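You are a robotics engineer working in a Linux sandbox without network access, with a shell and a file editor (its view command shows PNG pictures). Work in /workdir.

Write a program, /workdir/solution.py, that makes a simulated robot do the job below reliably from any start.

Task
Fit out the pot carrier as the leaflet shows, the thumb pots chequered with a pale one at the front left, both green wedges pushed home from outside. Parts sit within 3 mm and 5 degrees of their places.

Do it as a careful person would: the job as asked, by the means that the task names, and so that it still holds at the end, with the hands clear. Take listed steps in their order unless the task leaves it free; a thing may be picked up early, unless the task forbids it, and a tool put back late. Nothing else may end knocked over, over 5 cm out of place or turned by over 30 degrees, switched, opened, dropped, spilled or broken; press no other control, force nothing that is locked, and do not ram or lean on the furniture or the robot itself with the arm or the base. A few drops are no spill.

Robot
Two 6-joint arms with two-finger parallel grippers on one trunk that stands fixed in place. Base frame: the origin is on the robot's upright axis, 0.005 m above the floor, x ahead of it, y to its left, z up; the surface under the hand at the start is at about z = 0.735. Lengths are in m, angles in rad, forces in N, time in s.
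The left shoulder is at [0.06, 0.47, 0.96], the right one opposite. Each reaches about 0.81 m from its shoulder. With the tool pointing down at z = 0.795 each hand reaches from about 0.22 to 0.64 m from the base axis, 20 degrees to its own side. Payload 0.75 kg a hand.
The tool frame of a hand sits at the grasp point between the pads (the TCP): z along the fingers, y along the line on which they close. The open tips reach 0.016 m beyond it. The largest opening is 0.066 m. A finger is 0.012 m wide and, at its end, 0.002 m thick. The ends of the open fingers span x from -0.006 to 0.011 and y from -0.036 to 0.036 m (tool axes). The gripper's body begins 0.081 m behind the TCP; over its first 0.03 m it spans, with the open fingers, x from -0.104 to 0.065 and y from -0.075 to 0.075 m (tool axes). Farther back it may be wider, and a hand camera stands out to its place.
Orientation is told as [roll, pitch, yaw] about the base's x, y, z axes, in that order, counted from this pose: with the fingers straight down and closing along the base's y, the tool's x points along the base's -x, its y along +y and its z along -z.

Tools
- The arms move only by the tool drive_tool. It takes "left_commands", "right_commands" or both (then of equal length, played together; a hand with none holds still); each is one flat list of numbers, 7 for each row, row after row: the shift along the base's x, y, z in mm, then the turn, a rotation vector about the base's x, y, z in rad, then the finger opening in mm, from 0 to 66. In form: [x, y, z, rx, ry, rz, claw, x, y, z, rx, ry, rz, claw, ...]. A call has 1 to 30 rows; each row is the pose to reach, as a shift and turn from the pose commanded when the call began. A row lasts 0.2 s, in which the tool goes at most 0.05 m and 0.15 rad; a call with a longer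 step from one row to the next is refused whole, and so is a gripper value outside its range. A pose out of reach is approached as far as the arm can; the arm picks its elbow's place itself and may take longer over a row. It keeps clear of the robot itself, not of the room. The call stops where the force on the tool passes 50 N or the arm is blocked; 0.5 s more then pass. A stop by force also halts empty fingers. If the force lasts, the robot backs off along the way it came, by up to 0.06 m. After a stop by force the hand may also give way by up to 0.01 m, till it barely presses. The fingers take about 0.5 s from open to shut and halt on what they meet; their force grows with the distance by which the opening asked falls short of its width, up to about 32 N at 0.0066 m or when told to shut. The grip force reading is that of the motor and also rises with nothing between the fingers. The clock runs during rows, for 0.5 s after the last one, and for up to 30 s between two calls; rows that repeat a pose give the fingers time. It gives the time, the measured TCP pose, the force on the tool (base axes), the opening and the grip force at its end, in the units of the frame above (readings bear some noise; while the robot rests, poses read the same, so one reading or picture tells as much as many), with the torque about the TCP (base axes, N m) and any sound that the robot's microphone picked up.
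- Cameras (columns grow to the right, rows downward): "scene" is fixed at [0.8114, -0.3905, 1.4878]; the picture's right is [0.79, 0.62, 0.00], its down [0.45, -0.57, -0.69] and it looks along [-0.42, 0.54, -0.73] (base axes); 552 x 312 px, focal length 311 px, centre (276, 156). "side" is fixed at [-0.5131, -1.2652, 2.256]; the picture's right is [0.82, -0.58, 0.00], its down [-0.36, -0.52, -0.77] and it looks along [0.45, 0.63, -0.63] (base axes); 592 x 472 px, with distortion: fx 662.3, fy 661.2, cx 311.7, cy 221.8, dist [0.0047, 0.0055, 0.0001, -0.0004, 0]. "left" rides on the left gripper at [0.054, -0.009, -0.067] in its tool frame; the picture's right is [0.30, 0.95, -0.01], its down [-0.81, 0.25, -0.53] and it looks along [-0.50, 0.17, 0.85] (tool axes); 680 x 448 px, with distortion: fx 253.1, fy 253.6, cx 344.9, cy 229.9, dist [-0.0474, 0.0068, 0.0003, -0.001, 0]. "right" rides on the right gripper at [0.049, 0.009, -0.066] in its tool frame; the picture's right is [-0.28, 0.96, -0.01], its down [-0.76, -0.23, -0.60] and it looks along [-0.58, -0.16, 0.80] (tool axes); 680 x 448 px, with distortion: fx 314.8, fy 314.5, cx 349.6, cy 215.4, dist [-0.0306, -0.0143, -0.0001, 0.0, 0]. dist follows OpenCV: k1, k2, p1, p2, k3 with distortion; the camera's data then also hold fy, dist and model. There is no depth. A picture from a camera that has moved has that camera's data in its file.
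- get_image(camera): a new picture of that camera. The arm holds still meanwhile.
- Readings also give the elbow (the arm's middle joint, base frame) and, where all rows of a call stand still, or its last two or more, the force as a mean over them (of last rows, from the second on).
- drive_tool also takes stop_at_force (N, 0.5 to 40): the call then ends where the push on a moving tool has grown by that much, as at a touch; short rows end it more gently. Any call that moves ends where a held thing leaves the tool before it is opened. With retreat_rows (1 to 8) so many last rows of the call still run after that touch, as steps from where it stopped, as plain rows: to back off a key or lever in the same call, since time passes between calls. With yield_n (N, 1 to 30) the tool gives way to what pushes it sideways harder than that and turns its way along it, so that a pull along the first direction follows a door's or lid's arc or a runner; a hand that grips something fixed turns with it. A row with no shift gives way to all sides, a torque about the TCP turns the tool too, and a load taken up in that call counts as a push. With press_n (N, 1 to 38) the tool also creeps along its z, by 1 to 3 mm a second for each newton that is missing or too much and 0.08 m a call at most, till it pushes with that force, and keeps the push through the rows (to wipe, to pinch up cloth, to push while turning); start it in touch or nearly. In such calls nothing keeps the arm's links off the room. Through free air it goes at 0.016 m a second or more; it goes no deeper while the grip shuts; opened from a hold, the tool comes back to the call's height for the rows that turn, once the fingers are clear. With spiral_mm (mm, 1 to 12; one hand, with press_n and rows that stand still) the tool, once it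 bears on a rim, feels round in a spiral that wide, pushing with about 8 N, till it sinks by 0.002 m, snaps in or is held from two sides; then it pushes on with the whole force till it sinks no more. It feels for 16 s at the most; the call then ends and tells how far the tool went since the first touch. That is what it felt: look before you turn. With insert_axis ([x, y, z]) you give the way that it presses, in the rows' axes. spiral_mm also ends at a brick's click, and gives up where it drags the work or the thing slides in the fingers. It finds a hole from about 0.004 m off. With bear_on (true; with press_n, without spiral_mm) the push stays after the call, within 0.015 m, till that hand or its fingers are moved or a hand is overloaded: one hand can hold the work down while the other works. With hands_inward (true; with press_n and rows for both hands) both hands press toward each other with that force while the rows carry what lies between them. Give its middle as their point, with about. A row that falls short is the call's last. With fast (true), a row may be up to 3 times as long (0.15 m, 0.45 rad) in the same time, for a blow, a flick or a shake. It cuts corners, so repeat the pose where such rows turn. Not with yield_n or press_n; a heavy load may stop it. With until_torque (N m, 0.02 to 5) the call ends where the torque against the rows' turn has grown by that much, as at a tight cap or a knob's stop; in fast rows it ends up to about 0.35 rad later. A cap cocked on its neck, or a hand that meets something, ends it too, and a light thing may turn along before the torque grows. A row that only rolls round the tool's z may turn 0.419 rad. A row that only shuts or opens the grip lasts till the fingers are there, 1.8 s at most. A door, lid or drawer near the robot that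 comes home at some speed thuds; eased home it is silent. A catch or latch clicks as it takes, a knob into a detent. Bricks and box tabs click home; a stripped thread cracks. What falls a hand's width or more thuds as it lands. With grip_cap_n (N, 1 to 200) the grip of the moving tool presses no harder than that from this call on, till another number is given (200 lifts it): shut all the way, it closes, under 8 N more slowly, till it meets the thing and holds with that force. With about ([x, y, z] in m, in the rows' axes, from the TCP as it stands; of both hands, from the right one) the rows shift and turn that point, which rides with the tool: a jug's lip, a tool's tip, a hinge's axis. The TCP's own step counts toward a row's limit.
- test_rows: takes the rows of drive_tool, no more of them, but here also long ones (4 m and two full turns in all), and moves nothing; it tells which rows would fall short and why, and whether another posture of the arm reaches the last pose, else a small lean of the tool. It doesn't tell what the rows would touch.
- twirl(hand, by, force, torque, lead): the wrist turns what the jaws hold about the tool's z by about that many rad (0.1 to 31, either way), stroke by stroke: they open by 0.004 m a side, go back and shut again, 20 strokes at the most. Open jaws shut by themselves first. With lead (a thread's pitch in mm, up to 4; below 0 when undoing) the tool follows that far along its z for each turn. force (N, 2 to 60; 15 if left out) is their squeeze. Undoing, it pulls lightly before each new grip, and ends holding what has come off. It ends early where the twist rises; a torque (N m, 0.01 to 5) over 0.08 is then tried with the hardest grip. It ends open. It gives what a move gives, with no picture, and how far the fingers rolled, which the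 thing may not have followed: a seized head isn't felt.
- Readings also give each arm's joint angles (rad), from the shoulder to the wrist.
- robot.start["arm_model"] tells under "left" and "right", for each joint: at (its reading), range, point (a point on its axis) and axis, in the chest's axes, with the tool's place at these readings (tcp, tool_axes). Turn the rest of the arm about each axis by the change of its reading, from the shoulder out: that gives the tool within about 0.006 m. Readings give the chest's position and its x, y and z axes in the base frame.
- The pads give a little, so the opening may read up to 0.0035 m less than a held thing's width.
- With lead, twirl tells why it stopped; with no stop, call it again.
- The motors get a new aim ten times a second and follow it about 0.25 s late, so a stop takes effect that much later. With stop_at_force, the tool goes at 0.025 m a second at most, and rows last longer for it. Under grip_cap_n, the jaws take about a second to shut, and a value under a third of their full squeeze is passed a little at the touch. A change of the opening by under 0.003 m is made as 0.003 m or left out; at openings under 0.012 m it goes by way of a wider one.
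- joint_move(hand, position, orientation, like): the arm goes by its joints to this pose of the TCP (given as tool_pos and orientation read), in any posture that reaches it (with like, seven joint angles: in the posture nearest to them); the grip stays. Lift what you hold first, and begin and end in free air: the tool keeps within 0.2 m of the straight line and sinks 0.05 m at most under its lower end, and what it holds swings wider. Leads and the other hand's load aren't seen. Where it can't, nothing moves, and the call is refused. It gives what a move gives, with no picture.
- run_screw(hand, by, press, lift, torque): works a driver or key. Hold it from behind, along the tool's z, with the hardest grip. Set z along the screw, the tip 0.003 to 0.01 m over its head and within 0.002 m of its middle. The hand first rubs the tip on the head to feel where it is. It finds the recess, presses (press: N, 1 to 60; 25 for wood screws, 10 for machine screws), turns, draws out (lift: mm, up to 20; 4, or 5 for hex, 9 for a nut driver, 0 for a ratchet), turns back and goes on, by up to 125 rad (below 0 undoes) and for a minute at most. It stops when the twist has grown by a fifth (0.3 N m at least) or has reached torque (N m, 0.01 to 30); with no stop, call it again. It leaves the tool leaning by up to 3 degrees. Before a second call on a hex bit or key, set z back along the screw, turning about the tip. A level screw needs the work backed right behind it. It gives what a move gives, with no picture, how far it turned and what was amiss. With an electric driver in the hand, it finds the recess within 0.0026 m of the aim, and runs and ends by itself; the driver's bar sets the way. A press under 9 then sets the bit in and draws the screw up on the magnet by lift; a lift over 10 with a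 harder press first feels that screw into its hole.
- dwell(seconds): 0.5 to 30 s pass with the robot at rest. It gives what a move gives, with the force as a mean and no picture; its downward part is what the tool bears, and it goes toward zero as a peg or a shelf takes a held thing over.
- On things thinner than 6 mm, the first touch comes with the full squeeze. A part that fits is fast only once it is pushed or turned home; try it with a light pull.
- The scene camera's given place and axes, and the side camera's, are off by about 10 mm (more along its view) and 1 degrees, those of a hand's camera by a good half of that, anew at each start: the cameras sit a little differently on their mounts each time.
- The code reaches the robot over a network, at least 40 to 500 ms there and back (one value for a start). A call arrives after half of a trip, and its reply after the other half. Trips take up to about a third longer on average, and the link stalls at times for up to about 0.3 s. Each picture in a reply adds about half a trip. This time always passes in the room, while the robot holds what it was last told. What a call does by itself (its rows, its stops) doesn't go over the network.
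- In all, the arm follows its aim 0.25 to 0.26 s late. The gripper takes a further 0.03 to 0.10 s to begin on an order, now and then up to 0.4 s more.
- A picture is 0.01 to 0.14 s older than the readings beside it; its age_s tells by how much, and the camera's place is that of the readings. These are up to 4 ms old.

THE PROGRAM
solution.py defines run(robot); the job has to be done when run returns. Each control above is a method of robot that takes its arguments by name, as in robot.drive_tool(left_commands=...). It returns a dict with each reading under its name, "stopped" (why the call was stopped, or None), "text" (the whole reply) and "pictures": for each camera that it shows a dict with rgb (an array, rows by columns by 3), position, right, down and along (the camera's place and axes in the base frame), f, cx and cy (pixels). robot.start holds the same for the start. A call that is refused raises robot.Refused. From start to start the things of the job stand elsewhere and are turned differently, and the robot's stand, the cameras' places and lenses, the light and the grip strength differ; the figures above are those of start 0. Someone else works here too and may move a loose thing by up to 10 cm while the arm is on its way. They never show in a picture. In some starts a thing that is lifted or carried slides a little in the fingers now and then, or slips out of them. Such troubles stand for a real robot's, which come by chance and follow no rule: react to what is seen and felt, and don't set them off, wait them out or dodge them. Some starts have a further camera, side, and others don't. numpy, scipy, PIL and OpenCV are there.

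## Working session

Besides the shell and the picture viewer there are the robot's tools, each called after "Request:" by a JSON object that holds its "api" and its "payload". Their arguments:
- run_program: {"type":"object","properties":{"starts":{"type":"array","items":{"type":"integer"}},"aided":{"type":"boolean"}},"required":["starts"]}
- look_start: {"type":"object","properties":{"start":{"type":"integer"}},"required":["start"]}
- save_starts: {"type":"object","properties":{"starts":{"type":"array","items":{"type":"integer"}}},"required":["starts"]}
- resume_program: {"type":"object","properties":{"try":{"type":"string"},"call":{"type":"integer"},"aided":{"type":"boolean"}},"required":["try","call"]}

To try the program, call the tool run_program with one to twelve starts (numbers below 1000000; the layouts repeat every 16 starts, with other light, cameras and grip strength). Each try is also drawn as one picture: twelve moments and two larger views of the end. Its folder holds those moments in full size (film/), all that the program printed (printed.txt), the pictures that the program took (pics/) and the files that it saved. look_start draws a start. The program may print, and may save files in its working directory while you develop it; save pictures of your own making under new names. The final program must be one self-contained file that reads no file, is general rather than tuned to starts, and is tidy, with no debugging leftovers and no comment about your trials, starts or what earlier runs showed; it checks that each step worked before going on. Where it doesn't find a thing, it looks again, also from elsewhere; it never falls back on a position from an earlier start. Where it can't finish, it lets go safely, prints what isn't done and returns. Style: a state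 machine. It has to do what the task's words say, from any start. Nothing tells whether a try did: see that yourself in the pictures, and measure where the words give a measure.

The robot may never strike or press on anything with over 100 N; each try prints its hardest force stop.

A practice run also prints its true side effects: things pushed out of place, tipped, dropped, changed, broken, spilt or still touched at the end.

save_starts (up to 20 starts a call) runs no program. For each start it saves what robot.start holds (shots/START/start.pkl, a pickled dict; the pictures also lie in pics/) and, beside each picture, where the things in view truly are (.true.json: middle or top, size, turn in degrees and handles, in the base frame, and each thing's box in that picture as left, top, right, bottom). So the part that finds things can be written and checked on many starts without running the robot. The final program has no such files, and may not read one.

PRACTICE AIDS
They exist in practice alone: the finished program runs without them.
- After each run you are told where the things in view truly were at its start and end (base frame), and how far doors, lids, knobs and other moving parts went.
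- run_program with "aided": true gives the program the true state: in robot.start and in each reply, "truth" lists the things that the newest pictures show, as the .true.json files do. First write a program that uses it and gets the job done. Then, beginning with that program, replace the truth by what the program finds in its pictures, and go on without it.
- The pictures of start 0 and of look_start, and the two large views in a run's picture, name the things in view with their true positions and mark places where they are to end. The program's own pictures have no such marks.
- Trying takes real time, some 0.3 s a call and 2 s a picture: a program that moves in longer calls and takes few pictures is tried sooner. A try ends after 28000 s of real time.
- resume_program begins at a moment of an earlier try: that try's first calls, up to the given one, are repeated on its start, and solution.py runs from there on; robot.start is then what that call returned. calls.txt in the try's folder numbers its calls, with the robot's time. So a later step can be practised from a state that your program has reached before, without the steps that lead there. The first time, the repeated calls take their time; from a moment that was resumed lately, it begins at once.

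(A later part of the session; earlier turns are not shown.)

```bash
cd /workdir && cat src/i_job.py
```

```text
# ---------------------------------------------------------------- the job

MOST_TRIES = 10


class State(enum.Enum):
    SURVEY = "survey"
    CHOOSE = "choose"
    SEARCH = "search"
    APPROACH = "approach"
    GRIP = "grip"
    TOW = "tow"
    LIFT = "lift"
    HAND_OVER = "hand_over"
    CARRY = "carry"
    SET_DOWN = "set_down"
    ENTER = "enter"
    FEED = "feed"
    RELEASE = "release"
    CHECK = "check"
    RECOVER = "recover"
    REVIEW = "review"
    FINISH = "finish"
    END = "end"


class Fitter:
    """The state machine: each state is a method that returns the next state."""

    def __init__(self, robot):
        self.robot, self.scene = robot, Scene(robot.start)
        self.arms = {hand: Arm(robot, self.scene, hand) for hand in self.scene.hands.values()}
        self.eyes = Eyes(self.scene, self.arms)
        self.carrier = self.carrier_place = self.seat = self.move = self.giving = self.watcher = None
        self.seats, self.done, self.reviewed = [], set(), set()
        self.last_seen, self.lost_kinds = None, set()
        self.dither, self.random = np.zeros(6), np.random.default_rng(0)
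        self.troubles = self.searches = self.returns = 0

    def run(self):
        state = State.SURVEY
        while state is not State.END:
            try:
                state = getattr(self, state.value)()
            except (Trouble, self.robot.Refused) as trouble:
                state = self.after_trouble(state, trouble)
        undone = [seat.name for seat in self.seats if seat not in self.done]
        if undone or not self.seats:
            print("Not done:", ", ".join(undone) or "everything, as the carrier wasn't found")
        else:
            print("The pot carrier is fitted out.")

    def after_trouble(self, state, trouble):
        print(f"{state.value}: {trouble}")
        self.troubles += 1
        self.move, self.giving = self.giving or self.move, None
        if state is State.FINISH:
            return State.END
        return State.RECOVER if self.troubles < 25 else State.FINISH

    # ------------------------------------------------------------ helpers

    @property
    def arm(self):
        return self.arms[self.move.hand]

    @property
    def holding(self):
        return self.move is not None and self.scene.held_by(self.move.hand) is not None

    def loose_parts(self, seat):
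        parts = [part for part in self.scene.of_kind(seat.kind)
                 if all(part is not other.part for other in self.seats)]
        if seat.pale is None or not parts:
            return parts
        shades = {pot: np.median(pot.shades) for pot in self.scene.of_kind("pot") if pot.shades}
        middle = np.mean(np.percentile(list(shades.values()), (20, 80)))
        return [pot for pot in parts if pot in shades and (shades[pot] > middle) == seat.pale]

    def errors(self, part, seat):
        """How far the part's leading corners are beside their way in, and have yet to go."""
        corners = np.array(list(itertools.product(*zip(part.solid.low, part.solid.high))))
        home = seat.nearest(part.place, self.scene.scale)
        goals = apply(home, corners * self.scene.scale)
        leading = (goals - goals.mean(0)) @ seat.way < 0
        apart = (apply(part.place, corners * self.scene.scale) - goals)[leading]
        to_go = apart @ seat.way
        return np.abs((apart - np.outer(to_go, seat.way)) @ home[:3, :3]).max(), to_go.max()

    def beside(self):
        return self.errors(self.move.part, self.move.seat)[0]

    def way_left(self):
        return self.errors(self.move.part, self.move.seat)[1]

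    def has_entered(self, depth=2.2 * MM):
        gate = self.move.seat.entry * self.scene.scale
        return self.beside() < 8 * MM and self.way_left() < gate - depth

    def is_home(self, part, seat, slack=1.0):
        scale = self.scene.scale
        middle = pose(part.solid.middle * scale)
        error = offset(seat.nearest(part.place, scale) @ middle, part.place @ middle)
        return (np.linalg.norm(error[:3]) < 1.9 * MM * slack
                and np.linalg.norm(error[3:]) < 3.6 * DEG * slack
                and self.errors(part, seat)[1] < 2.2 * MM * slack)

    def tool_at_part(self, height):
        tool = self.move.grip.tool(self.move.part.place, self.move.slack)
        return shifted(tool, rise_of(tool) * height)

    def tool_for(self, height):
        """The tool's pose with the held part that far from home; a wedge keeps its head up."""
        seat, part = self.move.seat, self.move.part
        home = nudged(seat.places(self.scene.scale)[self.move.twin], self.dither)
        early = np.clip(height / 0.026, 0, 1)
        off_the_bottom = UP * (1 - seat.way[2]) * (1 + 0.9 * early) * MM
        return pose(home[:3, 3] + seat.way * height + off_the_bottom,
                    rot_exp(np.cross(seat.way, UP) * early * 2 * DEG) @ home[:3, :3]) @ inv(part.local)

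    def off_aim(self, tool, along_weight):
        """How far the held part's ends are from where that tool pose would have them."""
        part, way = self.move.part, self.move.seat.way
        ends = np.outer((-1, 1), part.solid.high * (1, 0, 0))
        apart = apply(tool @ part.local, ends) - apply(part.place, ends)
        beside = np.linalg.norm(apart - np.outer(apart @ way, way), axis=1)
        return max(*beside, along_weight * abs(apart.mean(0) @ way))

    def hover(self, height, near):
        """Hops to that far from home until the part is seen to have come near enough."""
        for tries in range(14):
            self.arm.hop(self.tool_for(height), self.move.seat.way)
            if self.off_aim(self.tool_for(height), 0.4) < near or tries % 5 == 4:
                self.watch()
                if self.off_aim(self.tool_for(height), 0.4) < 1.25 * near:
                    return
            near *= 1.1
        raise Trouble(f"the arm doesn't hold the {self.move.part.kind} steady")

    def try_elsewhere(self):
        """Shifts and turns the aim a little, in case the pictures mislead."""
        x, y, turn = self.random.uniform(-0.7, 0.7, 3) * MM
        self.dither = np.array([x, y, 0, 0, 0, 0.6 * turn / self.move.part.solid.radius])

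    def part_has_moved(self):
        way = offset(self.move.start, self.move.part.place)
        return np.linalg.norm(way[:3]) > 0.01 or np.linalg.norm(way[3:]) > 10 * DEG

    def has_slid(self, slack):
        way = offset(self.move.hold, inv(self.move.part.local) @ AT_PINCH) / slack
        return np.linalg.norm(way[:3]) > 3 * MM or np.linalg.norm(way[3:]) > 2.5 * DEG

    def check_hold(self):
        move = self.move
        if move.hand.gap < max(move.grip.width - 0.009, 0.0008):
            if not self.giving:
                self.lose(move.part)
            raise Trouble(f"the {move.part.kind} is not in the fingers")

    def unseat(self, part):
        for seat in self.seats:
            if seat.part is part:
                seat.part = None
                self.done.discard(seat)

    def lose(self, part):
        self.unseat(part)
        self.last_seen = part.place[:3, 3]
        self.lost_kinds.add(part.kind)
        self.reviewed.clear()
        if part is not self.carrier:
            self.scene.remove(part)

    def post_watcher(self):
        """Takes the other hand to where its camera sees the part go in."""
        move, seat, other = self.move, self.move.seat, self.scene.other_hand(self.move.hand)
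        entering = self.tool_for(seat.entry / 2) @ move.part.local
        keep_off = [shape for height in (0, seat.entry + 0.05)
                    for shape in self.arm.shapes(self.tool_for(height))]
        posted = seat.tight and self.eyes.go_see_part(other, move.part, entering, 0.22, 55,
                                                      keep_off=keep_off)
        self.watcher = other if posted else None

    def watch(self):
        """Measures the part against its seat, from its own hand and from the other."""
        part, base = self.move.part, self.move.seat.parent
        if self.holding:
            self.check_hold()
            self.scene.loosen(part, jolt(part) / 25 ** 2)
        self.scene.loosen(self.carrier, jolt(self.carrier) / 20 ** 2)
        bases = [base] if base in self.scene.bodies else []
        self.eyes.look(self.move.hand, *bases, part, second=self.watcher)
        if self.holding and bases and (base.misses or part.misses > 1):
            raise Trouble(f"the {part.kind} can't be seen against the {base.kind}")
        if self.holding and self.has_slid(3):
            raise Trouble(f"the {part.kind} has slid in the fingers")

    def let_go(self):
        """Takes any load off the arm, opens the fingers and draws them up; where the part was."""
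        move, arm = self.move, self.arm
        if move.seat.tight or move.purpose is Purpose.TOW:
            arm.follow([move.hand.read], touching=True)
        place = move.part.place
        arm.set_claw(min(OPEN, max(move.grip.width, move.hand.gap) + LET_GO))
        arm.glide(shifted(move.hand.place, UP * 0.04), 0.01)
        return place

    def grip_as_it_is(self):
        grip = copy.copy(self.move.grip)
        grip.local, grip.width = inv(self.move.part.local), max(grip.width, self.move.hand.gap)
        return grip

    def replan_put(self):
        """Fits the move to how the part now sits in the fingers; False if it has to change hands.

        A part that can't reach its seat, or keeps giving trouble, is set aside for a new grip.
        """
        move, scene = self.move, self.scene
        planner, grip = Planner(scene, move.part), self.grip_as_it_is()
        move.hold = grip.local @ AT_PINCH
        seats = [move.seat] if move.troubles < 2 else []
        if move.part.kind == "sign":
            seats += [Seat("stand", "sign", stand, pose(UP * STAND_FLOOR * MM),
                           [STAND_HIGH - STAND_FLOOR]) for stand in scene.of_kind("stand")]
        for seat in seats:
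            twin = planner.put(move.hand, grip, seat)[1]
            if twin is not None:
                move.seat, move.twin = seat, twin
                return True
        if move.part.kind == "sign":
            return False
        stages = [{(move.hand, grip): 0}]
        if self.seat.kind == move.part.kind and move.troubles < 3:
            stages.append(planner.puts(self.seat))
        stop = planner.best_stop(*stages)[1]
        if stop:
            move.seat, move.twin = stop, 0
        return stop is not None

    def set_down_here(self):
        """Lowers the held part onto whatever is under it, and lets go."""
        hand, part = self.move.hand, self.move.part
        others, tool = self.scene.shapes([part]), hand.place
        while room_for(self.scene, self.arm.shapes(tool), others, 0.002) > 0.001:
            tool = shifted(tool, -UP * 0.002)
        self.arm.glide(tool, touching=True)
        self.let_go()
        self.lose(part)

    # ------------------------------------------------------------ states

    def survey(self):
        """Looks the table over and finds the carrier and the parts."""
        scene, pictures = self.scene, []
        with scene.looking_back():
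            for name, hand in scene.hands.items():
                picture = scene.take_in(hand, self.robot.start["pictures"][name])
                scene.see_fingers(picture)
                hand.table_hue = picture.table_hue
                pictures.append(picture)
        self.eyes.map_ground(pictures)
        for scatter in (0, 0.04, 0.08):
            pictures += self.eyes.scan_table(scatter)
            with scene.looking_back():
                self.carrier = find_carrier(scene, pictures)
            if self.carrier:
                self.eyes.settle(pictures)
                self.eyes.find_missing(pictures)
                self.seats, self.carrier_place = leaflet_steps(self.carrier), self.carrier.place
                return State.CHOOSE
        return State.FINISH

    def choose(self):
        """Plans the next move toward the first step of the leaflet that isn't done."""
        seat = self.seat = next((seat for seat in self.seats if seat not in self.done), None)
        if self.carrier.misses > 1:
            return State.SEARCH
        if (seat is None or seat.kind == "handle") and not self.done <= self.reviewed:
            return State.REVIEW
        if seat is None:
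            return self.choose_way_back()
        parts = [seat.part] if seat.part else self.loose_parts(seat)
        missing = self.scene.missing(seat.kind)
        if missing and (self.searches < 3 or missing > 2 or not parts):
            return State.SEARCH
        self.searches = 0
        self.move = plan_move(self.scene, parts, seat)[1] if parts else None
        seat.tries += 1
        if self.move is None or seat.tries > MOST_TRIES:
            print(f"There is no way left to fit the {seat.name}.")
            return State.FINISH
        return State.APPROACH

    def choose_way_back(self):
        """Has the carrier slid back if it has come far from where it stood."""
        way = offset(self.carrier.place, self.carrier_place)
        self.returns += 1
        if self.returns > 3 or (np.hypot(*way[:2]) < 0.038 and abs(way[5]) < 23 * DEG):
            return State.FINISH
        places = [nudged(self.carrier.place, way * share) for share in (0.8, 1)]
        self.move = best_of(plan_tows(self.scene, self.carrier, places))[1]
        return State.APPROACH if self.move else State.FINISH

    def search(self):
        """Looks for what is missing, first round where it was last seen, then everywhere."""
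        self.searches += 1
        if self.searches > 6:
            print("A part is nowhere to be seen.")
            return State.FINISH
        near, self.last_seen, before = self.last_seen, None, self.carrier.place
        if self.carrier.misses > 1:
            pictures = self.eyes.scan_round(before[:3, 3])
            with self.scene.looking_back():
                if not refind_carrier(self.scene, pictures, self.carrier):
                    return State.SEARCH
            self.carrier_place = self.carrier.place @ inv(before) @ self.carrier_place
            self.eyes.map_ground(pictures)
        else:
            pictures = self.eyes.scan_table(0.04) if near is None else self.eyes.scan_round(near)
            for body in list(self.scene.bodies):
                if body.kind in COUNTS and body.parent is self.scene.table and body.misses > 2:
                    self.lose(body)
            self.eyes.find_missing(pictures, self.searches - 1, self.lost_kinds)
        return State.CARRY if self.holding else State.CHOOSE

    def approach(self):
        """Brings the open hand over the part, and sees that this is still there."""
        move, arm = self.move, self.arm
        hand, part = move.hand, move.part
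        self.eyes.make_room(hand)
        self.watcher, self.dither = None, np.zeros(6)
        arm.open_aloft(move.opening)
        arm.go_above(self.tool_at_part(0.03))
        self.eyes.look(hand, part, wide=True)
        if not (part.parent.seen if part.seen is None else part.seen):
            if not self.eyes.inspect(hand, part, 1):
                self.lose(part)
                raise Trouble(f"the {part.kind} is no longer where it was")
            arm.open_aloft(move.opening)
        if self.part_has_moved():
            return State.CHOOSE
        arm.reach(self.tool_at_part(0.03))
        return State.GRIP

    def grip(self):
        """Takes the fingers down round the part by sight, and shuts them."""
        move, arm, reached = self.move, self.arm, []
        sought = [body for body in self.scene.bodies if body in (move.part, move.part.parent)]
        for tries in range(9):
            self.eyes.look(move.hand, move.part)
            if self.part_has_moved() or sum(body.misses for body in sought) >= len(sought):
                raise Trouble(f"the {move.part.kind} has moved")
            goal = self.tool_at_part(0) @ AT_PINCH
            height = (move.hand.place @ AT_PINCH - goal)[:3, 3] @ rise_of(goal)
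            miss = np.abs(offset(self.tool_at_part(height) @ AT_PINCH, move.hand.place @ AT_PINCH)[:3])
            held_up = len(reached) > 2 and min(reached[-2:]) > 1.7 * MM and height > 0.7 * reached[-2]
            ease = MM * (1 + max(held_up, (tries - 2) / 3))
            if abs(height) < 1.7 * ease and (miss < np.array([2, 1.4, 2]) * ease).all():
                arm.set_claw(0)
                return State.TOW if move.purpose is Purpose.TOW else State.LIFT
            if held_up:
                break
            astride = (miss < np.array([4, 2.2, 4]) * (ease + MM * (height < 0.01))).all()
            reached = reached + [height] if astride else []
            if not arm.glide(self.tool_at_part(0 if astride else 0.025), 0.008):
                break
        raise Trouble(f"the fingers don't get round the {move.part.kind}")

    def tow(self):
        """Draws the part over the table."""
        move, scene, part = self.move, self.scene, self.move.part
        start, goal = part.place, move.seat.places(scene.scale)[0]
        hold = inv(start) @ move.hand.place
        steps = int(np.linalg.norm(((goal - start) @ hold)[:3, 3]) / 0.02) + 1
        for step in range(steps):
            before = move.hand.place
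            self.arm.glide(between(start, goal, (step + 1) / steps) @ hold, 0.004, touching=True)
            motion = move.hand.place @ inv(before)
            guess = pose((*(motion @ part.place)[:2, 3], start[2, 3]),
                         rot_z(yaw_of(motion)) @ part.place[:3, :3])
            scene.put(part, scene.table, guess, jolt(part))
            self.eyes.look(move.hand, part)
        self.let_go()
        scene.loosen(part, jolt(part))
        self.eyes.inspect(move.hand, part, 1)
        if part is self.carrier:
            self.reviewed.clear()
        return State.CHOOSE

    def lift(self):
        """Lifts the part and sees how it sits in the fingers; one that is in its seat stays."""
        move, scene = self.move, self.scene
        hand, part, seat = move.hand, move.part, move.seat
        in_seat = seat.part is part and self.has_entered()
        way_out = next((each.way for each in self.seats if each.part is part), UP)
        miss = offset(self.tool_at_part(0) @ AT_PINCH, hand.place @ AT_PINCH) * (1, 0, 1, 0, 1, 0)
        squared = nudged(hand.place @ AT_PINCH, -miss) @ inv(move.grip.local @ AT_PINCH)
        unsquared = offset(squared, part.place) * 0.4 * (part.kind not in SLATS)
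        self.check_hold()
        self.unseat(part)
        part.askew = move.purpose is Purpose.HAND_OVER
        scene.put(part, hand, squared, np.outer(unsquared, unsquared))
        scene.loosen(part, jolt(part) / 6 + about_pinch(part, doubt(0.12, 0.25)))
        if in_seat:
            move.twin = seat.twin_of(part.place)
            self.post_watcher()
            self.watch()
            return State.FEED if seat.tight else State.SET_DOWN
        if self.giving:
            giver, self.giving = self.arms[self.giving.hand], None
            giver.set_claw(min(OPEN, giver.hand.gap + LET_GO))
            giver.glide(giver.hand.place @ pose(-UP * 0.06))
            giver.park()
        else:
            self.arm.glide(shifted(hand.place, way_out * 0.04), 0.01, touching=True)
        self.check_hold()
        self.eyes.look(hand, part)
        return State.CARRY

    def hand_over(self):
        """Holds the part out to the other hand, which can take it with a better grip."""
        move, part, taker = self.move, self.move.part, self.scene.other_hand(self.move.hand)
        self.seat.tries += 1
        is_due = part.kind == self.seat.kind and self.seat.tries <= MOST_TRIES
        meeting = is_due and Meeting(self.scene, part, self.seat).best(move.hand, self.grip_as_it_is())[1]
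        if not meeting:
            raise Trouble(f"the other hand can't take the {part.kind} over")
        place, grip = meeting
        self.eyes.make_room(move.hand)
        self.arm.reach(place @ inv(part.local))
        self.check_hold()
        self.eyes.look(move.hand, part)
        self.giving = move
        self.move = Move(taker, part, grip, 0, Meeting.opening(grip), self.seat, 0, Purpose.CARRY)
        self.arm.open_aloft(self.move.opening)
        self.arm.reach(self.tool_at_part(0.03) @ pose(-UP * 0.04))
        self.eyes.look(taker, part, second=move.hand)
        self.arm.glide(self.tool_at_part(0.03))
        return State.GRIP

    def carry(self):
        """Brings the part to just before its seat."""
        move, arm = self.move, self.arm
        if move.purpose is Purpose.HAND_OVER or not self.replan_put():
            return State.HAND_OVER
        seat, self.dither = move.seat, np.zeros(6)
        clear, aloft = seat.entry + 0.018, UP * (1 - seat.way[2]) * 0.012
        arm.go_above(self.tool_for(clear))
        self.check_hold()
        self.eyes.look(move.hand, self.carrier, move.part, wide=True)
        if seat.parent.misses:
            self.eyes.inspect(move.hand, seat.parent, 1)
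            raise Trouble(f"the {seat.parent.kind} has moved")
        if self.has_slid(1):
            return State.CARRY
        self.post_watcher()
        for tries in range(4):
            arm.reach(shifted(self.tool_for(clear), aloft))
            self.watch()
            if self.off_aim(shifted(self.tool_for(clear), aloft), 0) < (4 + tries) * MM:
                return State.ENTER if seat.tight else State.SET_DOWN
        raise Trouble(f"the arm doesn't bring the {move.part.kind} to its place")

    def set_down(self):
        """Lowers the part onto its place, and tries again until it stands right."""
        move, seat = self.move, self.move.seat
        for tries in range(6):
            self.hover(5 * MM, 0.8 * MM if seat is self.seat else 3 * MM)
            self.arm.dip(self.way_left() + (0.8 + 0.5 * tries) * MM, UP)
            self.watch()
            if self.way_left() < (1.3 + 0.4 * tries) * MM:
                if seat is not self.seat or self.is_home(move.part, seat, 0.7 + 0.1 * tries):
                    return State.RELEASE
                miss = offset(seat.nearest(move.part.place, self.scene.scale), move.part.place)
                self.dither[:2] -= np.clip(miss[:2], -2 * MM, 2 * MM) / 2
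        raise Trouble(f"the {move.part.kind} doesn't come down on its place")

    def enter(self):
        """Lines the part up and dips it into its seat, aiming off by what the dips have drifted."""
        move, seat = self.move, self.move.seat
        gate = seat.entry * self.scene.scale
        before, near = (2.5 * MM, 0.9 * MM) if seat.kind == "wedge" else (4 * MM, 0.55 * MM)
        for tries in range(8):
            self.dither = np.zeros(6)
            if tries > 1 and tries % 3:
                self.try_elsewhere()
            lead = np.sum(move.drifts, 0) * 0.8 / (len(move.drifts) + 0.7) * seat.way[2]
            self.dither[:2] -= lead
            self.hover(gate + before, near)
            self.dither[:2] += lead
            lined_up = move.part.place
            for _ in range(2):
                self.arm.dip(self.way_left() - gate + 4.5 * MM, seat.way)
                self.watch()
                if self.has_entered():
                    return State.FEED
                if not self.has_entered(0.7 * MM):
                    break
            move.drifts.append(np.clip(offset(lined_up, move.part.place)[:2], -2.5 * MM, 2.5 * MM))
        raise Trouble(f"the {move.part.kind} won't go in")

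    def feed(self):
        """Pushes the part home by steps, and eases off where it sticks."""
        gates, stalls = self.move.seat.gates * self.scene.scale, 0
        most_stalls = 3 if self.move.part.kind == "wedge" else 5
        while (left := self.way_left()) > 0.8 * MM and stalls < most_stalls:
            height = max(left - (0.008 if stalls else 0.016), -1.5 * MM,
                         *(gate - 6 * MM for gate in gates if gate < left + 1.5 * MM))
            self.arm.glide(self.tool_for(height), 0.004, touching=True)
            self.watch()
            if self.way_left() > 0.7 * left + 0.3 * height:
                if self.way_left() < 1.6 * MM:
                    break
                stalls += 1
                self.try_elsewhere()
                self.arm.glide(self.tool_for(self.way_left() + 2.5 * MM), touching=True)
                self.watch()
        if not self.has_entered():
            raise Trouble(f"the {self.move.part.kind} won't go in")
        return State.RELEASE

    def release(self):
        move, scene, place = self.move, self.scene, self.let_go()
        sunk = (move.seat.nearest(place, scene.scale) - place)[2, 3]
        scene.put(move.part, move.seat.parent, shifted(place, UP * max(0, sunk)),
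                  doubt((0.2, 0.2, 0.6), 0.3))
        move.seat.part = move.part
        for body in scene.bodies:
            if body is move.part or body.parent is self.carrier:
                scene.loosen(body, jolt(body) / (5 if body is move.part else 20))
        return State.CHECK

    def check(self):
        """Sees whether the part sits in its place, from more sides where one look leaves doubt."""
        seat, part = self.move.seat, self.move.part
        self.watch()
        if seat is self.seat:
            self.done.add(seat)
            self.reviewed.discard(seat)
            if not (part.seen and self.is_home(part, seat, 0.85)):
                self.look_closer(self.move.hand, seat)
        return State.CHOOSE

    def look_closer(self, hand, seat, slack=1.0):
        self.done.discard(seat)
        self.eyes.make_room(hand)
        if not self.eyes.inspect(hand, seat.part, 2):
            self.lose(seat.part)
            raise Trouble(f"the {seat.name} doesn't show in its seat")
        if self.is_home(seat.part, seat, slack):
            self.done.add(seat)

    def recover(self):
        """Backs the hands out after trouble; a held part gets another try or is set aside.

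        A wedge is left in its slot, as it might drag the carrier along.
        """
        move = self.move
        if move:
            move.part.failed_holds.append((move.hand, move.grip))
        if self.holding:
            move.troubles += 1
            if move.seat.kind == "wedge" and move.seat.tight and self.has_entered():
                return State.RELEASE
            if move.troubles > 4:
                self.set_down_here()
            else:
                back = move.seat.entry + 0.02 - self.way_left()
                if back > 0 and self.beside() < 0.02:
                    self.arm.glide(shifted(move.hand.place, move.seat.way * back), touching=True)
                self.arm.rise()
                self.eyes.make_room(move.hand)
                self.check_hold()
                self.eyes.look(move.hand, self.carrier, move.part, wide=True)
                return State.SEARCH if self.carrier.misses > 1 else State.CARRY
        for arm in self.arms.values():
            if arm.claw < arm.hand.gap - 0.002:
                arm.set_claw(min(OPEN, arm.hand.gap + LET_GO))
            arm.rise()
        return State.CHOOSE if self.seats else State.SURVEY

    def review(self):
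        """Looks over what stands out of the carrier, and takes back any step that has not held."""
        hand = self.eyes.nearest_hand(self.carrier.place[:3, 3])
        seats = [seat for seat in self.seats if seat in self.done and "divider" not in seat.kind]
        self.reviewed = set(self.done)
        self.eyes.make_room(hand)
        self.eyes.inspect(hand, self.carrier, 2, [seat.part for seat in seats])
        for seat in seats:
            if seat.part.misses or not self.is_home(seat.part, seat, 1.15):
                self.look_closer(hand, seat, 1.2)
        return State.CHOOSE

    def finish(self):
        if self.holding:
            self.set_down_here()
        for arm in self.arms.values():
            arm.rise()
        for arm in self.arms.values():
            arm.park()
        return State.END


def run(robot):
    Fitter(robot).run()
```

```bash
cd /workdir && cat src/g_plan.py
```

```text
# ---------------------------------------------------------------- seats, grips and plans

class Seat:
    """Where a part is to be set down: its pose on a parent, and the way in.

    The part comes from the direction `way`. Its gates are the distances from home, in mm of the
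    drawings, at which it has to enter a narrow opening.
    """

    def __init__(self, name, kind, parent, home, gates=(), way=UP, pale=None):
        self.name, self.kind, self.parent, self.home = name, kind, parent, home
        self.gates, self.own_way, self.pale = np.array(gates) * MM, np.array(way, float), pale
        self.entry = max(self.gates, default=(RIM - FLOOR) * MM * (parent.kind == "carrier"))
        self.tight = len(gates) > 0
        self.part, self.tries = None, 0

    @property
    def way(self):
        return self.parent.place[:3, :3] @ self.own_way

    def places(self, scale):
        """All the poses in which the part looks as it should."""
        homes = [self.home @ twin for twin in twins(self.kind)]
        return [self.parent.place @ pose(home[:3, 3] * scale, home[:3, :3]) for home in homes]

    def twin_of(self, place):
        return np.argmax([np.trace((inv(home) @ place)[:3, :3]) for home in self.places(1)])

    def nearest(self, place, scale):
        return self.places(scale)[self.twin_of(place)]


@functools.lru_cache(None)
def twins(kind):
    """The turns that leave a part as it looks."""
    rolled = pose(UP * SOLIDS[kind].high[2], rot_x(np.pi))
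    others = {"wedge": [rolled], "handle": [HALF_TURN, rolled, HALF_TURN @ rolled]}
    return [np.eye(4)] + others.get(kind, [HALF_TURN])


def leaflet_steps(carrier):
    """The carrier's seats in the leaflet's order."""
    def seat(name, kind, x, y, z, yaw, *gates, **more):
        return Seat(name, kind, carrier, flat_pose(x * MM, y * MM, z * MM, yaw), gates, **more)

    seats = [seat("long divider", "long divider", 0, 0, FLOOR, 0, RIM - FLOOR)]
    for name, x in (("middle", 0), ("left", -PITCH), ("right", PITCH)):
        seats.append(seat(name + " short divider", "short divider", x, 0, FLOOR, np.pi / 2,
                          RIM - FLOOR, NOTCH))
    seats.append(seat("sign", "sign", 0, SIGN_SLOT, FLOOR, 0, RIM - FLOOR))
    for pale, column in itertools.product((True, False), range(4)):
        front = (column % 2 == 0) == pale
        name = f"{'pale' if pale else 'dark'} pot {column + 1} at the {'front' if front else 'back'}"
        seats.append(seat(name, "pot", (column - 1.5) * PITCH, PITCH / (-2 if front else 2), FLOOR,
                          0, pale=pale))
    seats.append(seat("handle", "handle", 0, 0, SHOULDER_TOP, 0, TENON_TOP - 1 - SHOULDER_TOP))
    for name, side in (("left", -1), ("right", 1)):
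        seats.append(seat(name + " wedge", "wedge", side * (POST_OUT + WEDGE_NECK), 0,
                          SHOULDER_TOP + HANDLE_THICK, np.pi * (side > 0), 27.1, way=(side, 0, 0)))
    return seats


PINCH = np.array([TIP_MIDDLE, 0, TIP - 4]) * MM
AT_PINCH = pose(PINCH)


class Purpose(enum.Enum):
    CARRY = enum.auto()
    TOW = enum.auto()
    HAND_OVER = enum.auto()


class Grip:
    """A way to hold a part. The finger ends reach down to `foot` and close along `across`."""

    def __init__(self, foot, across, up, tilt, width, cost):
        self.width, self.cost = width, cost + (tilt / (50 * DEG)) ** 2
        self.point = foot + up * (4 * np.cos(tilt) + 5.3 * abs(np.sin(tilt))) * MM
        along = rot_exp(across * tilt) @ -up
        rot = np.array([np.cross(across, along), across, along]).T
        self.local = pose(self.point - rot @ PINCH, rot)

    def tool(self, place, slack):
        """The tool's pose where the closing fingers have yet to turn the part by the slack."""
        point, across = apply(place, self.point), place[:3, :3] @ self.local[:3, 1]
        axis = unit(np.cross(UP, across)) if self.width < 0.01 else UP
        return pose(point, rot_exp(axis * slack)) @ pose(-point) @ place @ self.local


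def carrying_sites(kind):
    """Where a part can be held: foot, closing line, width and cost."""
    return {
        "long divider": [((x, 0, 15), Y_AXIS, 7.8, (x / 45) ** 2)
                         for x in (-80, -42, -20, 20, 42, 80)],
        "short divider": [((x, 0, z), Y_AXIS, 7.8, (x / 45) ** 2 + (z - 15) / 2)
                          for x in (-42, -26, 0, 26, 42) for z in (15, 21.5)],
        "sign": [((x, 0, SIGN_HIGH - 12.5), Y_AXIS, 3.9, (x / 20) ** 2) for x in (-14, 0, 14)],
        "pot": [((0, 0, POT_RIM - depth), across, width - depth / 6, (20 - depth) / 6)
                for across, width in ((X_AXIS, 43), (Y_AXIS, 44)) for depth in (12, 20)],
        "handle": [((x, 0, 2.5), Y_AXIS, 33.8, (x / 22) ** 2) for x in (-40, -18, 0, 18, 40)],
        "wedge": [((-16, 0, 2.8), Y_AXIS, 19.6, 0)],
    }[kind]


def towing_sites(kind):
    if kind == "handle":
        return [((x, 0, 2.5), Y_AXIS, 33.8, 0) for x in (-157, -115, 115, 157)]
    return [((x, 0, TENON_TOP - 13), *how) for x in (-134.4, 134.4)
            for how in ((Y_AXIS, 20, 0), (X_AXIS, 10, 3))]


def fallen_sites(kind, up):
    if kind == "pot":
        return [(UP * 17 - up * 3, across, 35, 0) for across in (X_AXIS, Y_AXIS) if not across @ up]
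    half_long, half_thick, high = SOLIDS[kind].high / MM
    spots = {"sign": (12, 22), "short divider": (22, 36, 50), "long divider": (20, 42, 84)}[kind]
    sites = [((x * side, 0, high / 2), UP, high, (x / 45) ** 2) for x in spots for side in (1, -1)]
    if kind == "sign":
        sites += [((0, 0, z), X_AXIS, 2 * half_long, 2) for z in (8, 20, 32, 46)]
    return [(foot - up * depth * half_thick, across, width, cost + 4 * (0.5 - depth))
            for foot, across, width, cost in sites for depth in (0.5, 0.1)]


def has_fallen(part):
    return part.kind in TOPPLED and part.place[2, 2] < np.cos(45 * DEG)


def grips_for(part, scale, purpose):
    kind, up = part.kind, UP
    if purpose is Purpose.HAND_OVER:
        up = max((X_AXIS, -X_AXIS, Y_AXIS, -Y_AXIS, -UP) if kind == "pot" else (Y_AXIS, -Y_AXIS),
                 key=lambda side: side @ part.place[2, :3])
        sites = fallen_sites(kind, up)
    else:
        sites = towing_sites(kind) if purpose is Purpose.TOW else carrying_sites(kind)
    grips = [Grip(np.array(foot) * MM * scale, across * flip, up, tilt * DEG, width * MM * scale, cost)
             for foot, across, width, cost in sites
             for flip in (1, -1) for tilt in (-55, 55, *range(-60, 61, 10))]
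    for grip in grips if kind == "wedge" else ():
        lean_over_tenon = max(0, 0.1 - grip.local[0, 2])
        grip.cost += (lean_over_tenon / 0.4) ** 2
    underside = min(part.solid.corners @ up)
    return [grip for grip in grips if min(apply(grip.local, PALM.corners) @ up) > underside + 0.009]


class Move:
    """One hand takes a part with a grip and sets it into a seat, tows it there or hands it on."""

    def __init__(self, hand, part, grip, slack, opening, seat, twin, purpose):
        self.hand, self.part, self.grip, self.slack = hand, part, grip, slack
        self.opening, self.seat, self.twin, self.purpose = opening, seat, twin, purpose
        self.start, self.hold = part.place, grip.local @ AT_PINCH
        self.troubles, self.drifts = 0, []

    def shapes(self, scene):
        """The room that the move takes at both of its ends."""
        place, chain = self.seat.places(scene.scale)[self.twin], self.hand.chain
        return (chain.shapes(self.grip.tool(self.start, self.slack), self.opening)
                + chain.shapes(place @ self.grip.local, self.opening)
                + [scene.shape(self.part, place)])


def rise_of(tool):
    """The steepest way up that stays in the plane between the fingers."""
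    return unit(UP - tool[:3, 1] * tool[2, 1])


def table_seat(scene, kind, place):
    local = inv(scene.table.place) @ place
    return Seat("table", kind, scene.table, pose(local[:3, 3] / scene.scale, local[:3, :3]))


def strain_along(hand, tools, way, spare=0.0):
    moved = tools.copy()
    moved[..., :3, 3] += way
    return np.maximum(hand.chain.strain(tools, spare), hand.chain.strain(moved, spare))


LET_GO, RACK, WITHIN_HANDLE = 0.011, 0.018, 0.028
NO_PLAN = (np.inf, None)


class Planner:
    """Weighs the ways to move one part by the arm's posture and by the room that the hand has.

    A hold is a hand with a grip. Movable bodies may be in the way, at a price.
    """

    def __init__(self, scene, part, movable=(), purpose=Purpose.CARRY):
        self.scene, self.part, self.movable, self.purpose = scene, part, movable, purpose
        self.others = scene.shapes([part, *movable])
        self.holds = list(itertools.product(scene.hands.values(),
                                            grips_for(part, scene.scale, purpose)))
        loose = scene.shape(part).corners()[:, 2].min() < scene.table_z + 2.3 * MM
        self.slacks = (0, -10, 10, -20, 20, -28, 28, -36, 36) if loose else (0, -7, 7)
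        if purpose is not Purpose.CARRY or part.kind == "handle":
            self.slacks = (0,)
        self.spare = 0.003 * isinstance(part.parent, Hand)

    def in_the_way(self, shapes):
        return [body for body in self.movable
                if clearance(shapes, [self.scene.shape(body)], 0.008) < 0.008]

    def crowding(self, hand, tool, gap, place):
        scene, spare, own = self.scene, self.spare, [self.scene.shape(self.part, place)]
        shapes = hand.chain.shapes(tool, gap)
        body = room_for(scene, shapes[2:], self.others + own, 0.025)
        if body + spare < 0.005 or (not spare and clearance(shapes[:2], own, 0.003) < 0.003):
            return np.inf
        fingers = clearance(shapes[:2], self.others, 0.007)
        corners = np.concatenate([shape.corners() for shape in shapes[:2]]) - UP * scene.table_z
        if min(fingers - 0.0005, corners[:, 2].min()) + spare < 0:
            return np.inf
        on_rack = corners[:, 2] < np.minimum(RACK, scene.ground.height[scene.ground.cells(corners)])
        return (((0.025 - body) / 0.01) ** 2 + ((0.007 - fingers) / 0.004) ** 2
                + 30 * scene.ground.risk(shapes[2], scene.table_z) + 0.25 * on_rack.sum()
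                + 7 * len(self.in_the_way(shapes + own)))

    def pick(self, hand, grip):
        """The cost of taking the part where it is, with the best slack and opening."""
        options, place = [], self.part.place
        on_handle = self.part.kind == "wedge" and self.part.parent.kind == "carrier"
        widest = WITHIN_HANDLE if on_handle else OPEN
        for slack in np.array(self.slacks) * DEG:
            cost = strain_along(hand, grip.tool(place, slack), UP * 0.01) + abs(slack) / (6 * DEG)
            cost += (slack / (14 * DEG)) ** 2 * (self.part.kind == "pot")
            options += [(cost + extra, (slack, min(widest, grip.width + 2 * margin * MM)))
                        for margin, extra in ((13, 0), (9, 0.2), (5.5, 0.8), (3.8, 2.5))]
        return cheapest(options, lambda o: self.crowding(hand, grip.tool(place, o[0]), o[1], place))

    def put(self, hand, grip, seat):
        """The cost of setting the part into a seat, and which way round that is best done."""
        places = seat.places(self.scene.scale)
        costs = strain_along(hand, places @ grip.local, seat.way * (seat.entry + 0.012), self.spare)
        return cheapest(zip(costs, itertools.count()), lambda k: self.crowding(
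            hand, places[k] @ grip.local, grip.width + LET_GO, places[k]))

    def distrust(self, hand, grip):
        """A cost for holds like those with which this part has given trouble."""
        ways = [offset(failed.local, grip.local) / np.repeat((0.015, 0.3), 3)
                for its_hand, failed in self.part.failed_holds if its_hand is hand]
        return sum(3 * np.exp(-way @ way) for way in ways)

    def picks(self):
        """Cost, slack and opening for each hold that can take the part where it is."""
        found = {hold: self.pick(*hold) for hold in self.holds}
        return {hold: (cost + hold[1].cost + self.distrust(*hold), how)
                for hold, (cost, how) in found.items() if how}

    def move(self, hold, seat, twin=0):
        return Move(hold[0], self.part, hold[1], *self.picks[hold][1], seat, twin, self.purpose)

    def direct(self, seat):
        """The cost of the best single move into the seat, and that move."""
        put = functools.lru_cache(None)(lambda hold: self.put(*hold, seat))
        options = [(cost, hold) for hold, (cost, _) in self.picks.items()]
        cost, hold = cheapest(options, lambda hold: 1.5 * put(hold)[0])
        return (cost, self.move(hold, seat, put(hold)[1])) if hold else NO_PLAN

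    def free_places(self):
        """Poses at which the part may stand on bare table."""
        scene, ground = self.scene, self.scene.ground
        room = ground.room(self.others)
        places = np.array([flat_pose(x, y, scene.table_z, yaw)
                           for x, y in ground.spots[::2, ::2][room[::2, ::2] > 0.025]
                           for yaw in np.arange(0, 2 * np.pi, np.pi / 8)]).reshape(-1, 4, 4)
        outline = self.part.solid.outline[::3] * scene.scale
        spare = room[ground.cells(outline @ places[:, :2, :3].transpose(0, 2, 1)
                                  + places[:, None, :2, 3])].min(1)
        return places[spare > 0.012], (0.02 / spare[spare > 0.012]) ** 2

    def best_stop(self, *stages, keep_off=()):
        """The best pose on the table for a hold of each stage: cost, pose and the first hold.

        A stage gives the cost so far for each of its holds.
        """
        places, bounds = self.free_places()
        apart = np.linalg.norm(places - self.part.place, axis=1)
        bounds += 2 * apart[:, 3]
        if not self.spare:
            bounds[(apart[:, 3] < 0.015) & (apart[:, 0] < 0.25)] = np.inf
        tables = []
        for costs in stages:
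            holds = sorted(costs, key=costs.get)[:20]
            table = np.array([costs[hand, grip] + strain_along(hand, places @ grip.local, UP * 0.03)
                              for hand, grip in holds]).reshape(len(holds), len(places))
            bounds += table.min(0, initial=np.inf)
            tables.append((holds, table))

        def chosen(k):
            for holds, table in tables:
                options = [(table[h, k] - table[:, k].min(), holds[h])
                           for h in np.argsort(table[:, k])[:3]]
                yield cheapest(options, lambda hold: self.crowding(
                    hold[0], places[k] @ hold[1].local, min(OPEN, hold[1].width + 0.02), places[k]))

        def further_cost(k):
            if clearance([self.scene.shape(self.part, places[k])], keep_off, 0.04) < 0.04:
                return np.inf
            return sum(cost for cost, _ in chosen(k))

        cost, k = cheapest([(bounds[k], k) for k in np.argsort(bounds)[:1500]], further_cost)
        if k is None:
            return np.inf, None, None
        return cost, table_seat(self.scene, self.part.kind, places[k]), next(chosen(k))[1]

    def onto_table(self, *later_stages, keep_off=()):
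        firsts = {hold: cost for hold, (cost, _) in self.picks.items()}
        cost, stop, hold = self.best_stop(firsts, *later_stages, keep_off=keep_off)
        return (cost + 2.5, self.move(hold, stop)) if stop else NO_PLAN

    def puts(self, seat):
        return {hold: 1.5 * self.put(*hold, seat)[0] + hold[1].cost for hold in self.holds}

    def by_way_of_table(self, seat):
        """The cost of the best pair of moves with a stop on the table, and the first of them."""
        return self.onto_table(self.puts(seat)) if self.picks else NO_PLAN


def best_of(plans):
    return min(plans, key=lambda plan: plan[0], default=NO_PLAN)


class Meeting:
    """Weighs the poses in mid-air at which one hand can take a fallen part over from the other."""

    def __init__(self, scene, part, seat):
        self.scene, self.part, self.planner = scene, part, Planner(scene, part)
        self.takes = {hold: min(cost, 8 + hold[1].cost)
                      for hold, cost in self.planner.puts(seat).items()}
        random = np.random.default_rng(len(part.failed_holds))
        turns = Rotation.from_quat(random.normal(size=(40000, 4))).as_matrix()
        self.places = np.array([
            pose(random.uniform((0.3, -0.2, 0.17), (0.55, 0.2, 0.35)) + UP * scene.table_z, turn)
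            for turn in turns[turns[:, 2, 2] > 0.5]])

    @staticmethod
    def opening(grip):
        return min(OPEN, grip.width + 0.02)

    def best(self, giver, grip):
        """For the giver's grip: the cost, and the part's pose with the taker's grip."""
        scene, taker = self.scene, self.scene.other_hand(giver)
        strains = giver.chain.strain(self.places @ grip.local)
        places, strains, options = self.places[strains < 6], strains[strains < 6], []
        for (hand, taking), cost in self.takes.items():
            if hand is taker:
                costs = cost + strains + strain_along(taker, places @ taking.local, UP * 0.03)
                options += [(costs[k], (places[k], taking)) for k in np.argsort(costs)[:3]]

        def crowding(option):
            place, taking = option
            tool, load = place @ taking.local, [scene.shape(self.part, place)]
            gives = giver.chain.shapes(place @ grip.local, grip.width + LET_GO)
            takes = [shape for height in (0, 0.03) for shape in taker.chain.shapes(
                shifted(tool, rise_of(tool) * height), self.opening(taking))]
            apart = min(clearance(gives, takes, 0.015), clearance(load, takes[2:4], 0.015),
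                        room_for(scene, gives + takes + load, self.planner.others, 0.045) / 3)
            return ((0.015 - apart) / 0.005) ** 2 if apart > 0.004 else np.inf

        return cheapest(options, crowding)


def plan_handover(scene, part, seat, movable):
    """The cost of picking a fallen part up and handing it over, and the move that picks it up."""
    planner, meeting = Planner(scene, part, movable, Purpose.HAND_OVER), Meeting(scene, part, seat)
    options = sorted(planner.picks, key=lambda hold: planner.picks[hold][0])[:16]
    cost, hold = cheapest([(planner.picks[hold][0], hold) for hold in options],
                          lambda hold: meeting.best(*hold)[0] / 2)
    return (cost, planner.move(hold, seat)) if hold else NO_PLAN


def plan_transfer(scene, parts, seat, movable=()):
    if has_fallen(parts[0]):
        return plan_handover(scene, parts[0], seat, movable)
    planners = [Planner(scene, part, movable) for part in parts]
    best = best_of(planner.direct(seat) for planner in planners)
    if best[0] > 7:
        easiest = min(planners, key=lambda planner: best_of(planner.picks.values())[0])
        best = best_of([best, easiest.by_way_of_table(seat)])
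    return best


def plan_clearing(scene, parts, seat):
    """A move that takes a pot out of the way of one of these parts."""
    movable = [pot for pot in scene.of_kind("pot") if pot.parent is scene.table and pot not in parts]
    cost, wanted = plan_transfer(scene, parts, seat, movable) if movable else NO_PLAN
    if wanted is None:
        return NO_PLAN
    room = wanted.shapes(scene)
    more, move = best_of(Planner(scene, pot).onto_table(keep_off=room)
                         for pot in Planner(scene, wanted.part, movable).in_the_way(room))
    return cost + max(0, more - 7), move


def plan_tows(scene, part, places):
    """For each pose, the cost and the move of a tow as far toward it as the way is free."""
    planner, here = Planner(scene, part, purpose=Purpose.TOW), scene.shape(part)
    others = [scene.shape(body) for body in scene.bodies if part not in (body, body.parent)]
    bare = (scene.ground.room([]) > 0.012) | scene.ground.under(here)
    least = [clearance([here], [other], 0.008) - 0.001 for other in others]

    def is_free(place):
        shape = scene.shape(part, place)
        return bare[scene.ground.under(shape)].all() and all(
            clearance([shape], [other], room) >= room for other, room in zip(others, least))

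    for goal in places:
        free = list(itertools.takewhile(is_free, (between(part.place, goal, k / 8)
                                                  for k in range(1, 9))))
        cost, hold = best_of((cost + hand.chain.strain(free[-1] @ grip.local), (hand, grip))
                             for (hand, grip), (cost, _) in planner.picks.items() if free)
        if cost < np.inf:
            place, way, (hand, grip) = free[-1], offset(part.place, free[-1]), hold
            cost += planner.crowding(hand, place @ grip.local, grip.width + LET_GO, place)
            far = (np.hypot(*way[:2]) / 0.04) ** 2 + (way[5] / (15 * DEG)) ** 2
            yield (cost + (4 + far if part.kind == "carrier" else 2 + far / 5),
                   planner.move(hold, table_seat(scene, part.kind, place)))


def plan_towing(scene, parts, seat):
    """A tow of the carrier or the handle that brings the seat within reach or frees the part."""
    here, part = seat.parent.place, parts[0]
    options = list(plan_tows(scene, seat.parent, [
        shifted(here, (x, y, 0)) @ flat_pose(0, 0, 0, turn * DEG)
        for x in (0.03, 0, -0.03, -0.06, -0.1) for y in (-0.06, -0.03, 0, 0.03, 0.06, 0.1)
        for turn in range(-20, 21, 10) if x or y or turn]))
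    for handle in scene.of_kind("handle"):
        apart = clearance([scene.shape(handle)], [scene.shape(part)], 0.05)
        if handle.parent is scene.table and apart < 0.05:
            options += plan_tows(scene, handle, [
                handle.place @ flat_pose(along, aside, 0, turn * DEG) for turn in (-7, 0, 7)
                for along in (-0.08, 0, 0.08) for aside in (-0.04, -0.02, 0, 0.02, 0.04)])

    def after(option, rest_of_cost):
        cost, move = option
        with scene.supposing(move.part, move.seat.places(scene.scale)[0]):
            return cost + rest_of_cost(), move

    def roughly():
        picker = Planner(scene, part, (), Purpose.HAND_OVER if has_fallen(part) else Purpose.CARRY)
        putter = Planner(scene, part)
        for planner in (picker, putter):
            planner.holds, planner.slacks = planner.holds[::2], (0,)
        return min(best_of(picker.picks.values())[0], 20) + min(putter.puts(seat).values())

    likeliest = sorted(options, key=lambda option: after(option, roughly)[0])[:4]
    return best_of(after(option, lambda: plan_transfer(scene, parts, seat)[0]) for option in likeliest)


def plan_move(scene, parts, seat):
    """The cost of bringing one of these parts to the seat, and the next move toward that."""
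    best = NO_PLAN
    for fallen, plan in itertools.product((False, True), (plan_transfer, plan_clearing, plan_towing)):
        alike = [part for part in parts if has_fallen(part) == fallen]
        if alike and best[0] > 12:
            best = best_of([best, plan(scene, alike, seat)])
    return best
```

```bash
cd /workdir && cat src/f_arms.py && grep -n -i "sign\|stand" src/b_parts.py
```

```text
# ---------------------------------------------------------------- moving the arms

OPEN = 0.066
OVER_ALL = 0.18
SWING = np.array([0.007, 0, 0.008, 0.008, 0, 0.012])
MOST_LAG = np.array([0.04, 0.06, 0.06, 0.2, 0.08, 0.2])


class Trouble(Exception):
    """A step didn't work out."""


class Arm:
    """Drives one hand. Poses are true ones, unless they are called readings or aims."""

    def __init__(self, robot, scene, hand):
        self.robot, self.scene, self.hand, self.chain = robot, scene, hand, hand.chain
        self.aim, self.claw, self.lag, self.fell_short = hand.read, OPEN, np.zeros(6), False
        self.rest = pose(self.chain.shoulder * (1, 0.85, 1) + (0.24, 0, 0.08), DOWN)

    def send(self, aims, **options):
        """Plays the aims row by row; False if the arm was stopped."""
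        while aims:
            aims = self.rows_through(aims)
            batch, aims = aims[:30], aims[30:]
            rows = [[*(aim[:3, 3] - self.aim[:3, 3]) / MM,
                     *rot_log(aim[:3, :3] @ self.aim[:3, :3].T), self.claw / MM] for aim in batch]
            options[self.hand.name + "_commands"] = np.ravel(rows).tolist()
            reply = self.robot.drive_tool(**options)
            for name, hand in self.scene.hands.items():
                hand.gap = reply[name + "_finger_gap"]
                self.scene.set_reading(hand, read_pose(reply, name))
            self.fell_short = reply["stopped"] or "out of reach" in reply["text"]
            self.aim = self.hand.read if self.fell_short else batch[-1]
            if reply["stopped"]:
                return False
        return True

    def rows_through(self, aims):
        """The aims, with more put between them where a step is too long for one row."""
        rows = []
        for a, b in zip([self.aim] + aims, aims):
            way = offset(a, b)
            count = int(max(np.linalg.norm(way[:3]) / 0.048, np.linalg.norm(way[3:]) / 0.145)) + 1
            rows += [between(a, b, (k + 1) / count) for k in range(count)]
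        return rows

    def play(self, q):
        """How far each joint's aim must lead it before friction lets it move."""
        reach = np.hypot(*(self.chain.tool(q)[:2, 3] - self.chain.shoulder[:2]))
        return np.array([2.3, 1 + 27 * reach, 4, 1.2, 2, 2]) / 1000

    def aim_for(self, q, push):
        return self.chain.drawn_in(self.chain.tool(q + self.lag + self.play(q) * push), 0.603)

    def learn_lag(self, wanted, gain):
        if not self.fell_short:
            self.lag = np.clip(self.lag + gain * (wanted - self.hand.q), -MOST_LAG, MOST_LAG)

    def follow(self, readings, touching=False, **options):
        """Goes through the readings, with each joint's aim led by its play and its lag."""
        path = np.array([self.hand.q] + [self.chain.joints(r) for r in readings])
        steps = np.diff(path, axis=0)
        pushes = np.clip(np.r_[steps[:1], steps] / 0.002, -1, 1)
        aims = [self.aim_for(q, push) for q, push in zip(path, pushes)]
        if not self.send(aims, **options):
            return False
        if not touching:
            self.learn_lag(path[-1], 0.8 if np.abs(steps).sum() > 0.3 else 0.4)
        return True

    def glide(self, goal, step=0.012, **options):
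        """Goes straight to a pose."""
        return self.follow(self.line(self.hand.place, goal, step) or [self.hand.read], **options)

    def hop(self, goal, way):
        """Backs off along a way and comes onto a pose, each joint from the same side as ever.

        Friction then leaves much the same error each time, which the lag makes up for. Joints that
        a descent would leave at rest are swung.
        """
        hand, shares, swung = self.hand, np.array([1, 1, 1, 1, 1, 0.77, 0.54, 0.23, 0]), way[2] > 0.5
        back = way * 0.013 if swung else way * 0.01 + UP * 0.002
        path = np.array([self.chain.joints(hand.reading_for(shifted(goal, back * share)))
                         for share in shares])
        push = np.clip((path[-1] - path[0]) / 0.002, -1, 1) * ((0, 1, 1, 0, 1, 0) if swung else 1)
        path[2:] += np.outer(shares[2:], SWING * swung)
        self.send_all([self.aim_for(q, push if k > 3 else -push) for k, q in enumerate(path)])
        miss = np.linalg.norm((goal - hand.place)[:3, 3])
        self.learn_lag(path[-1], np.interp(miss / MM, (1.5, 4), (0.35, 0.9)))

    def dip(self, depth, way):
        """Goes straight on after a hop; a swung waist is eased so that friction holds it."""
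        arm = self.hand.read[:3, 3] - self.chain.shoulder
        ease = np.cross(UP, arm) * 0.6 * self.play(self.hand.q)[0] * way[2]
        self.send_all([shifted(self.aim, ease - way * depth * share) for share in (0.6, 1)])

    def send_all(self, aims):
        if not self.send(aims):
            raise Trouble(f"the {self.hand.name} arm was stopped")

    def shapes(self, tool):
        held = self.scene.held_by(self.hand)
        load = [self.scene.shape(held, tool @ held.local)] if held else []
        return self.chain.shapes(tool, max(self.hand.gap, self.claw)) + load

    def _way_to(self, goal):
        """Readings along the lowest way that is free: up, across by the joints, and down."""
        scene, hand, chain = self.scene, self.hand, self.chain
        things, arm = scene.shapes([scene.held_by(hand)]), scene.other_hand(hand).shapes()
        ends = [hand.place, goal]

        def room(tool):
            shapes = self.shapes(tool)
            return min(room_for(scene, shapes, things, 0.03), clearance(shapes, arm, 0.045) / 1.5)

        def wanted(tool):
            ways = [np.linalg.norm((tool - end)[:2, 3]) + 0.1 * np.linalg.norm(offset(tool, end)[3:])
                    for end in ends]
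            return min(0.03, *(0.7 * r + 0.3 * way for r, way in zip(rooms, ways)))

        rooms = [room(end) for end in ends]
        far = np.linalg.norm((goal - hand.place)[:2, 3]) > 0.07
        least = max(self.above(end)[2, 3] for end in ends) if far else min(goal[2, 3], hand.place[2, 3])
        pulls = [(self.rest - end)[:3, 3] * (0.4, 0.4, 0) for end in ends]
        heights = least + np.array([0, 0.03, 0.06, 0.11, 0.17, 0.24])
        for care, drawn, height in itertools.product((1, 0.5), np.ndindex(2, 2), heights):
            tops = [shifted(end, UP * max(0, height - end[2, 3]) + pull * share)
                    for end, pull, share in zip(ends, pulls, drawn)]
            a, b = (chain.joints(chain.within_reach(hand.reading_for(top), 0.595)) for top in tops)
            count = int(np.abs((b - a) * (2, 2, 2, 1, 1, 1)).max() / 0.12) + 1
            way = (self.line(ends[0], tops[0], 0.03)
                   + [chain.tool(q) for q in np.linspace(a, b, count + 1)[1:]]
                   + self.line(tops[1], ends[1], 0.03))
            if all(room(tool) >= care * wanted(tool) - 0.002 for tool in map(hand.true_pose, way)):
                return way
        return None

    def line(self, start, goal, step):
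        way = offset(start, goal)
        count = int(np.ceil((np.linalg.norm(way[:3]) + 0.15 * np.linalg.norm(way[3:])) / step - 1e-6))
        return [self.chain.within_reach(self.hand.reading_for(between(start, goal, (k + 1) / count)))
                for k in range(count)]

    def travel(self, goal):
        """Goes through free air; False if no way is free."""
        way = self._way_to(goal)
        if way and not self.follow(way):
            raise Trouble(f"the {self.hand.name} arm was stopped on its way")
        return way is not None

    def reach(self, goal):
        if not self.travel(goal):
            raise Trouble(f"the {self.hand.name} arm has no free way")

    def above(self, tool):
        """The pose over this one at which the hand and its load are higher than any part."""
        lowest = min(shape.corners()[:, 2].min() for shape in self.shapes(tool))
        lift = max(0, self.scene.table_z + OVER_ALL - lowest)
        return self.chain.within_reach(shifted(tool, UP * lift), 0.585)

    def rise(self):
        top = self.above(self.hand.place)
        if top[2, 3] > self.hand.place[2, 3] + 0.015:
            self.glide(top, 0.03)

    def go_above(self, goal):
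        self.reach(self.above(goal))

    def park(self):
        if np.linalg.norm(offset(self.hand.place, self.rest)) > 0.1:
            self.reach(self.rest)

    def open_aloft(self, opening):
        """Has the fingers go to this opening during the next move, once they are in free air."""
        if opening > self.claw:
            self.rise()
        self.claw = opening

    def set_claw(self, opening):
        self.claw = opening
        self.send([self.aim] * 4)

    def snap(self):
        name = self.hand.name
        return self.scene.take_in(self.hand, self.robot.get_image(camera=name)["pictures"][name])
14:SIGN_SLOT = -70.25
15:STAND_HIGH, STAND_FLOOR, SIGN_HIGH = 15.7, 4.0, 55.8
19:    """x runs along the carrier, and the sign's holder is on the front, at -y."""
84:STAND = box(-47.5, 47.5, -12, 12, 0, STAND_HIGH)
85:SIGN = np.array(box(-30, 30, -1.95, 1.95, 0, SIGN_HIGH))
90:    "sign": Solid([SIGN], 0.7, outline_only=True),
91:    "sign's top": Solid([box(-30, 30, -1.95, 1.95, SIGN_HIGH - 0.2, SIGN_HIGH)], 0.7, outline_only=True),
92:    "stand": Solid([STAND], outline_only=True),
93:    "sign in stand": Solid([STAND, SIGN + UP * STAND_FLOOR], outline_only=True),
98:COUNTS = {"handle": 1, "long divider": 1, "pot": 8, "short divider": 3, "sign": 1, "wedge": 2}
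```

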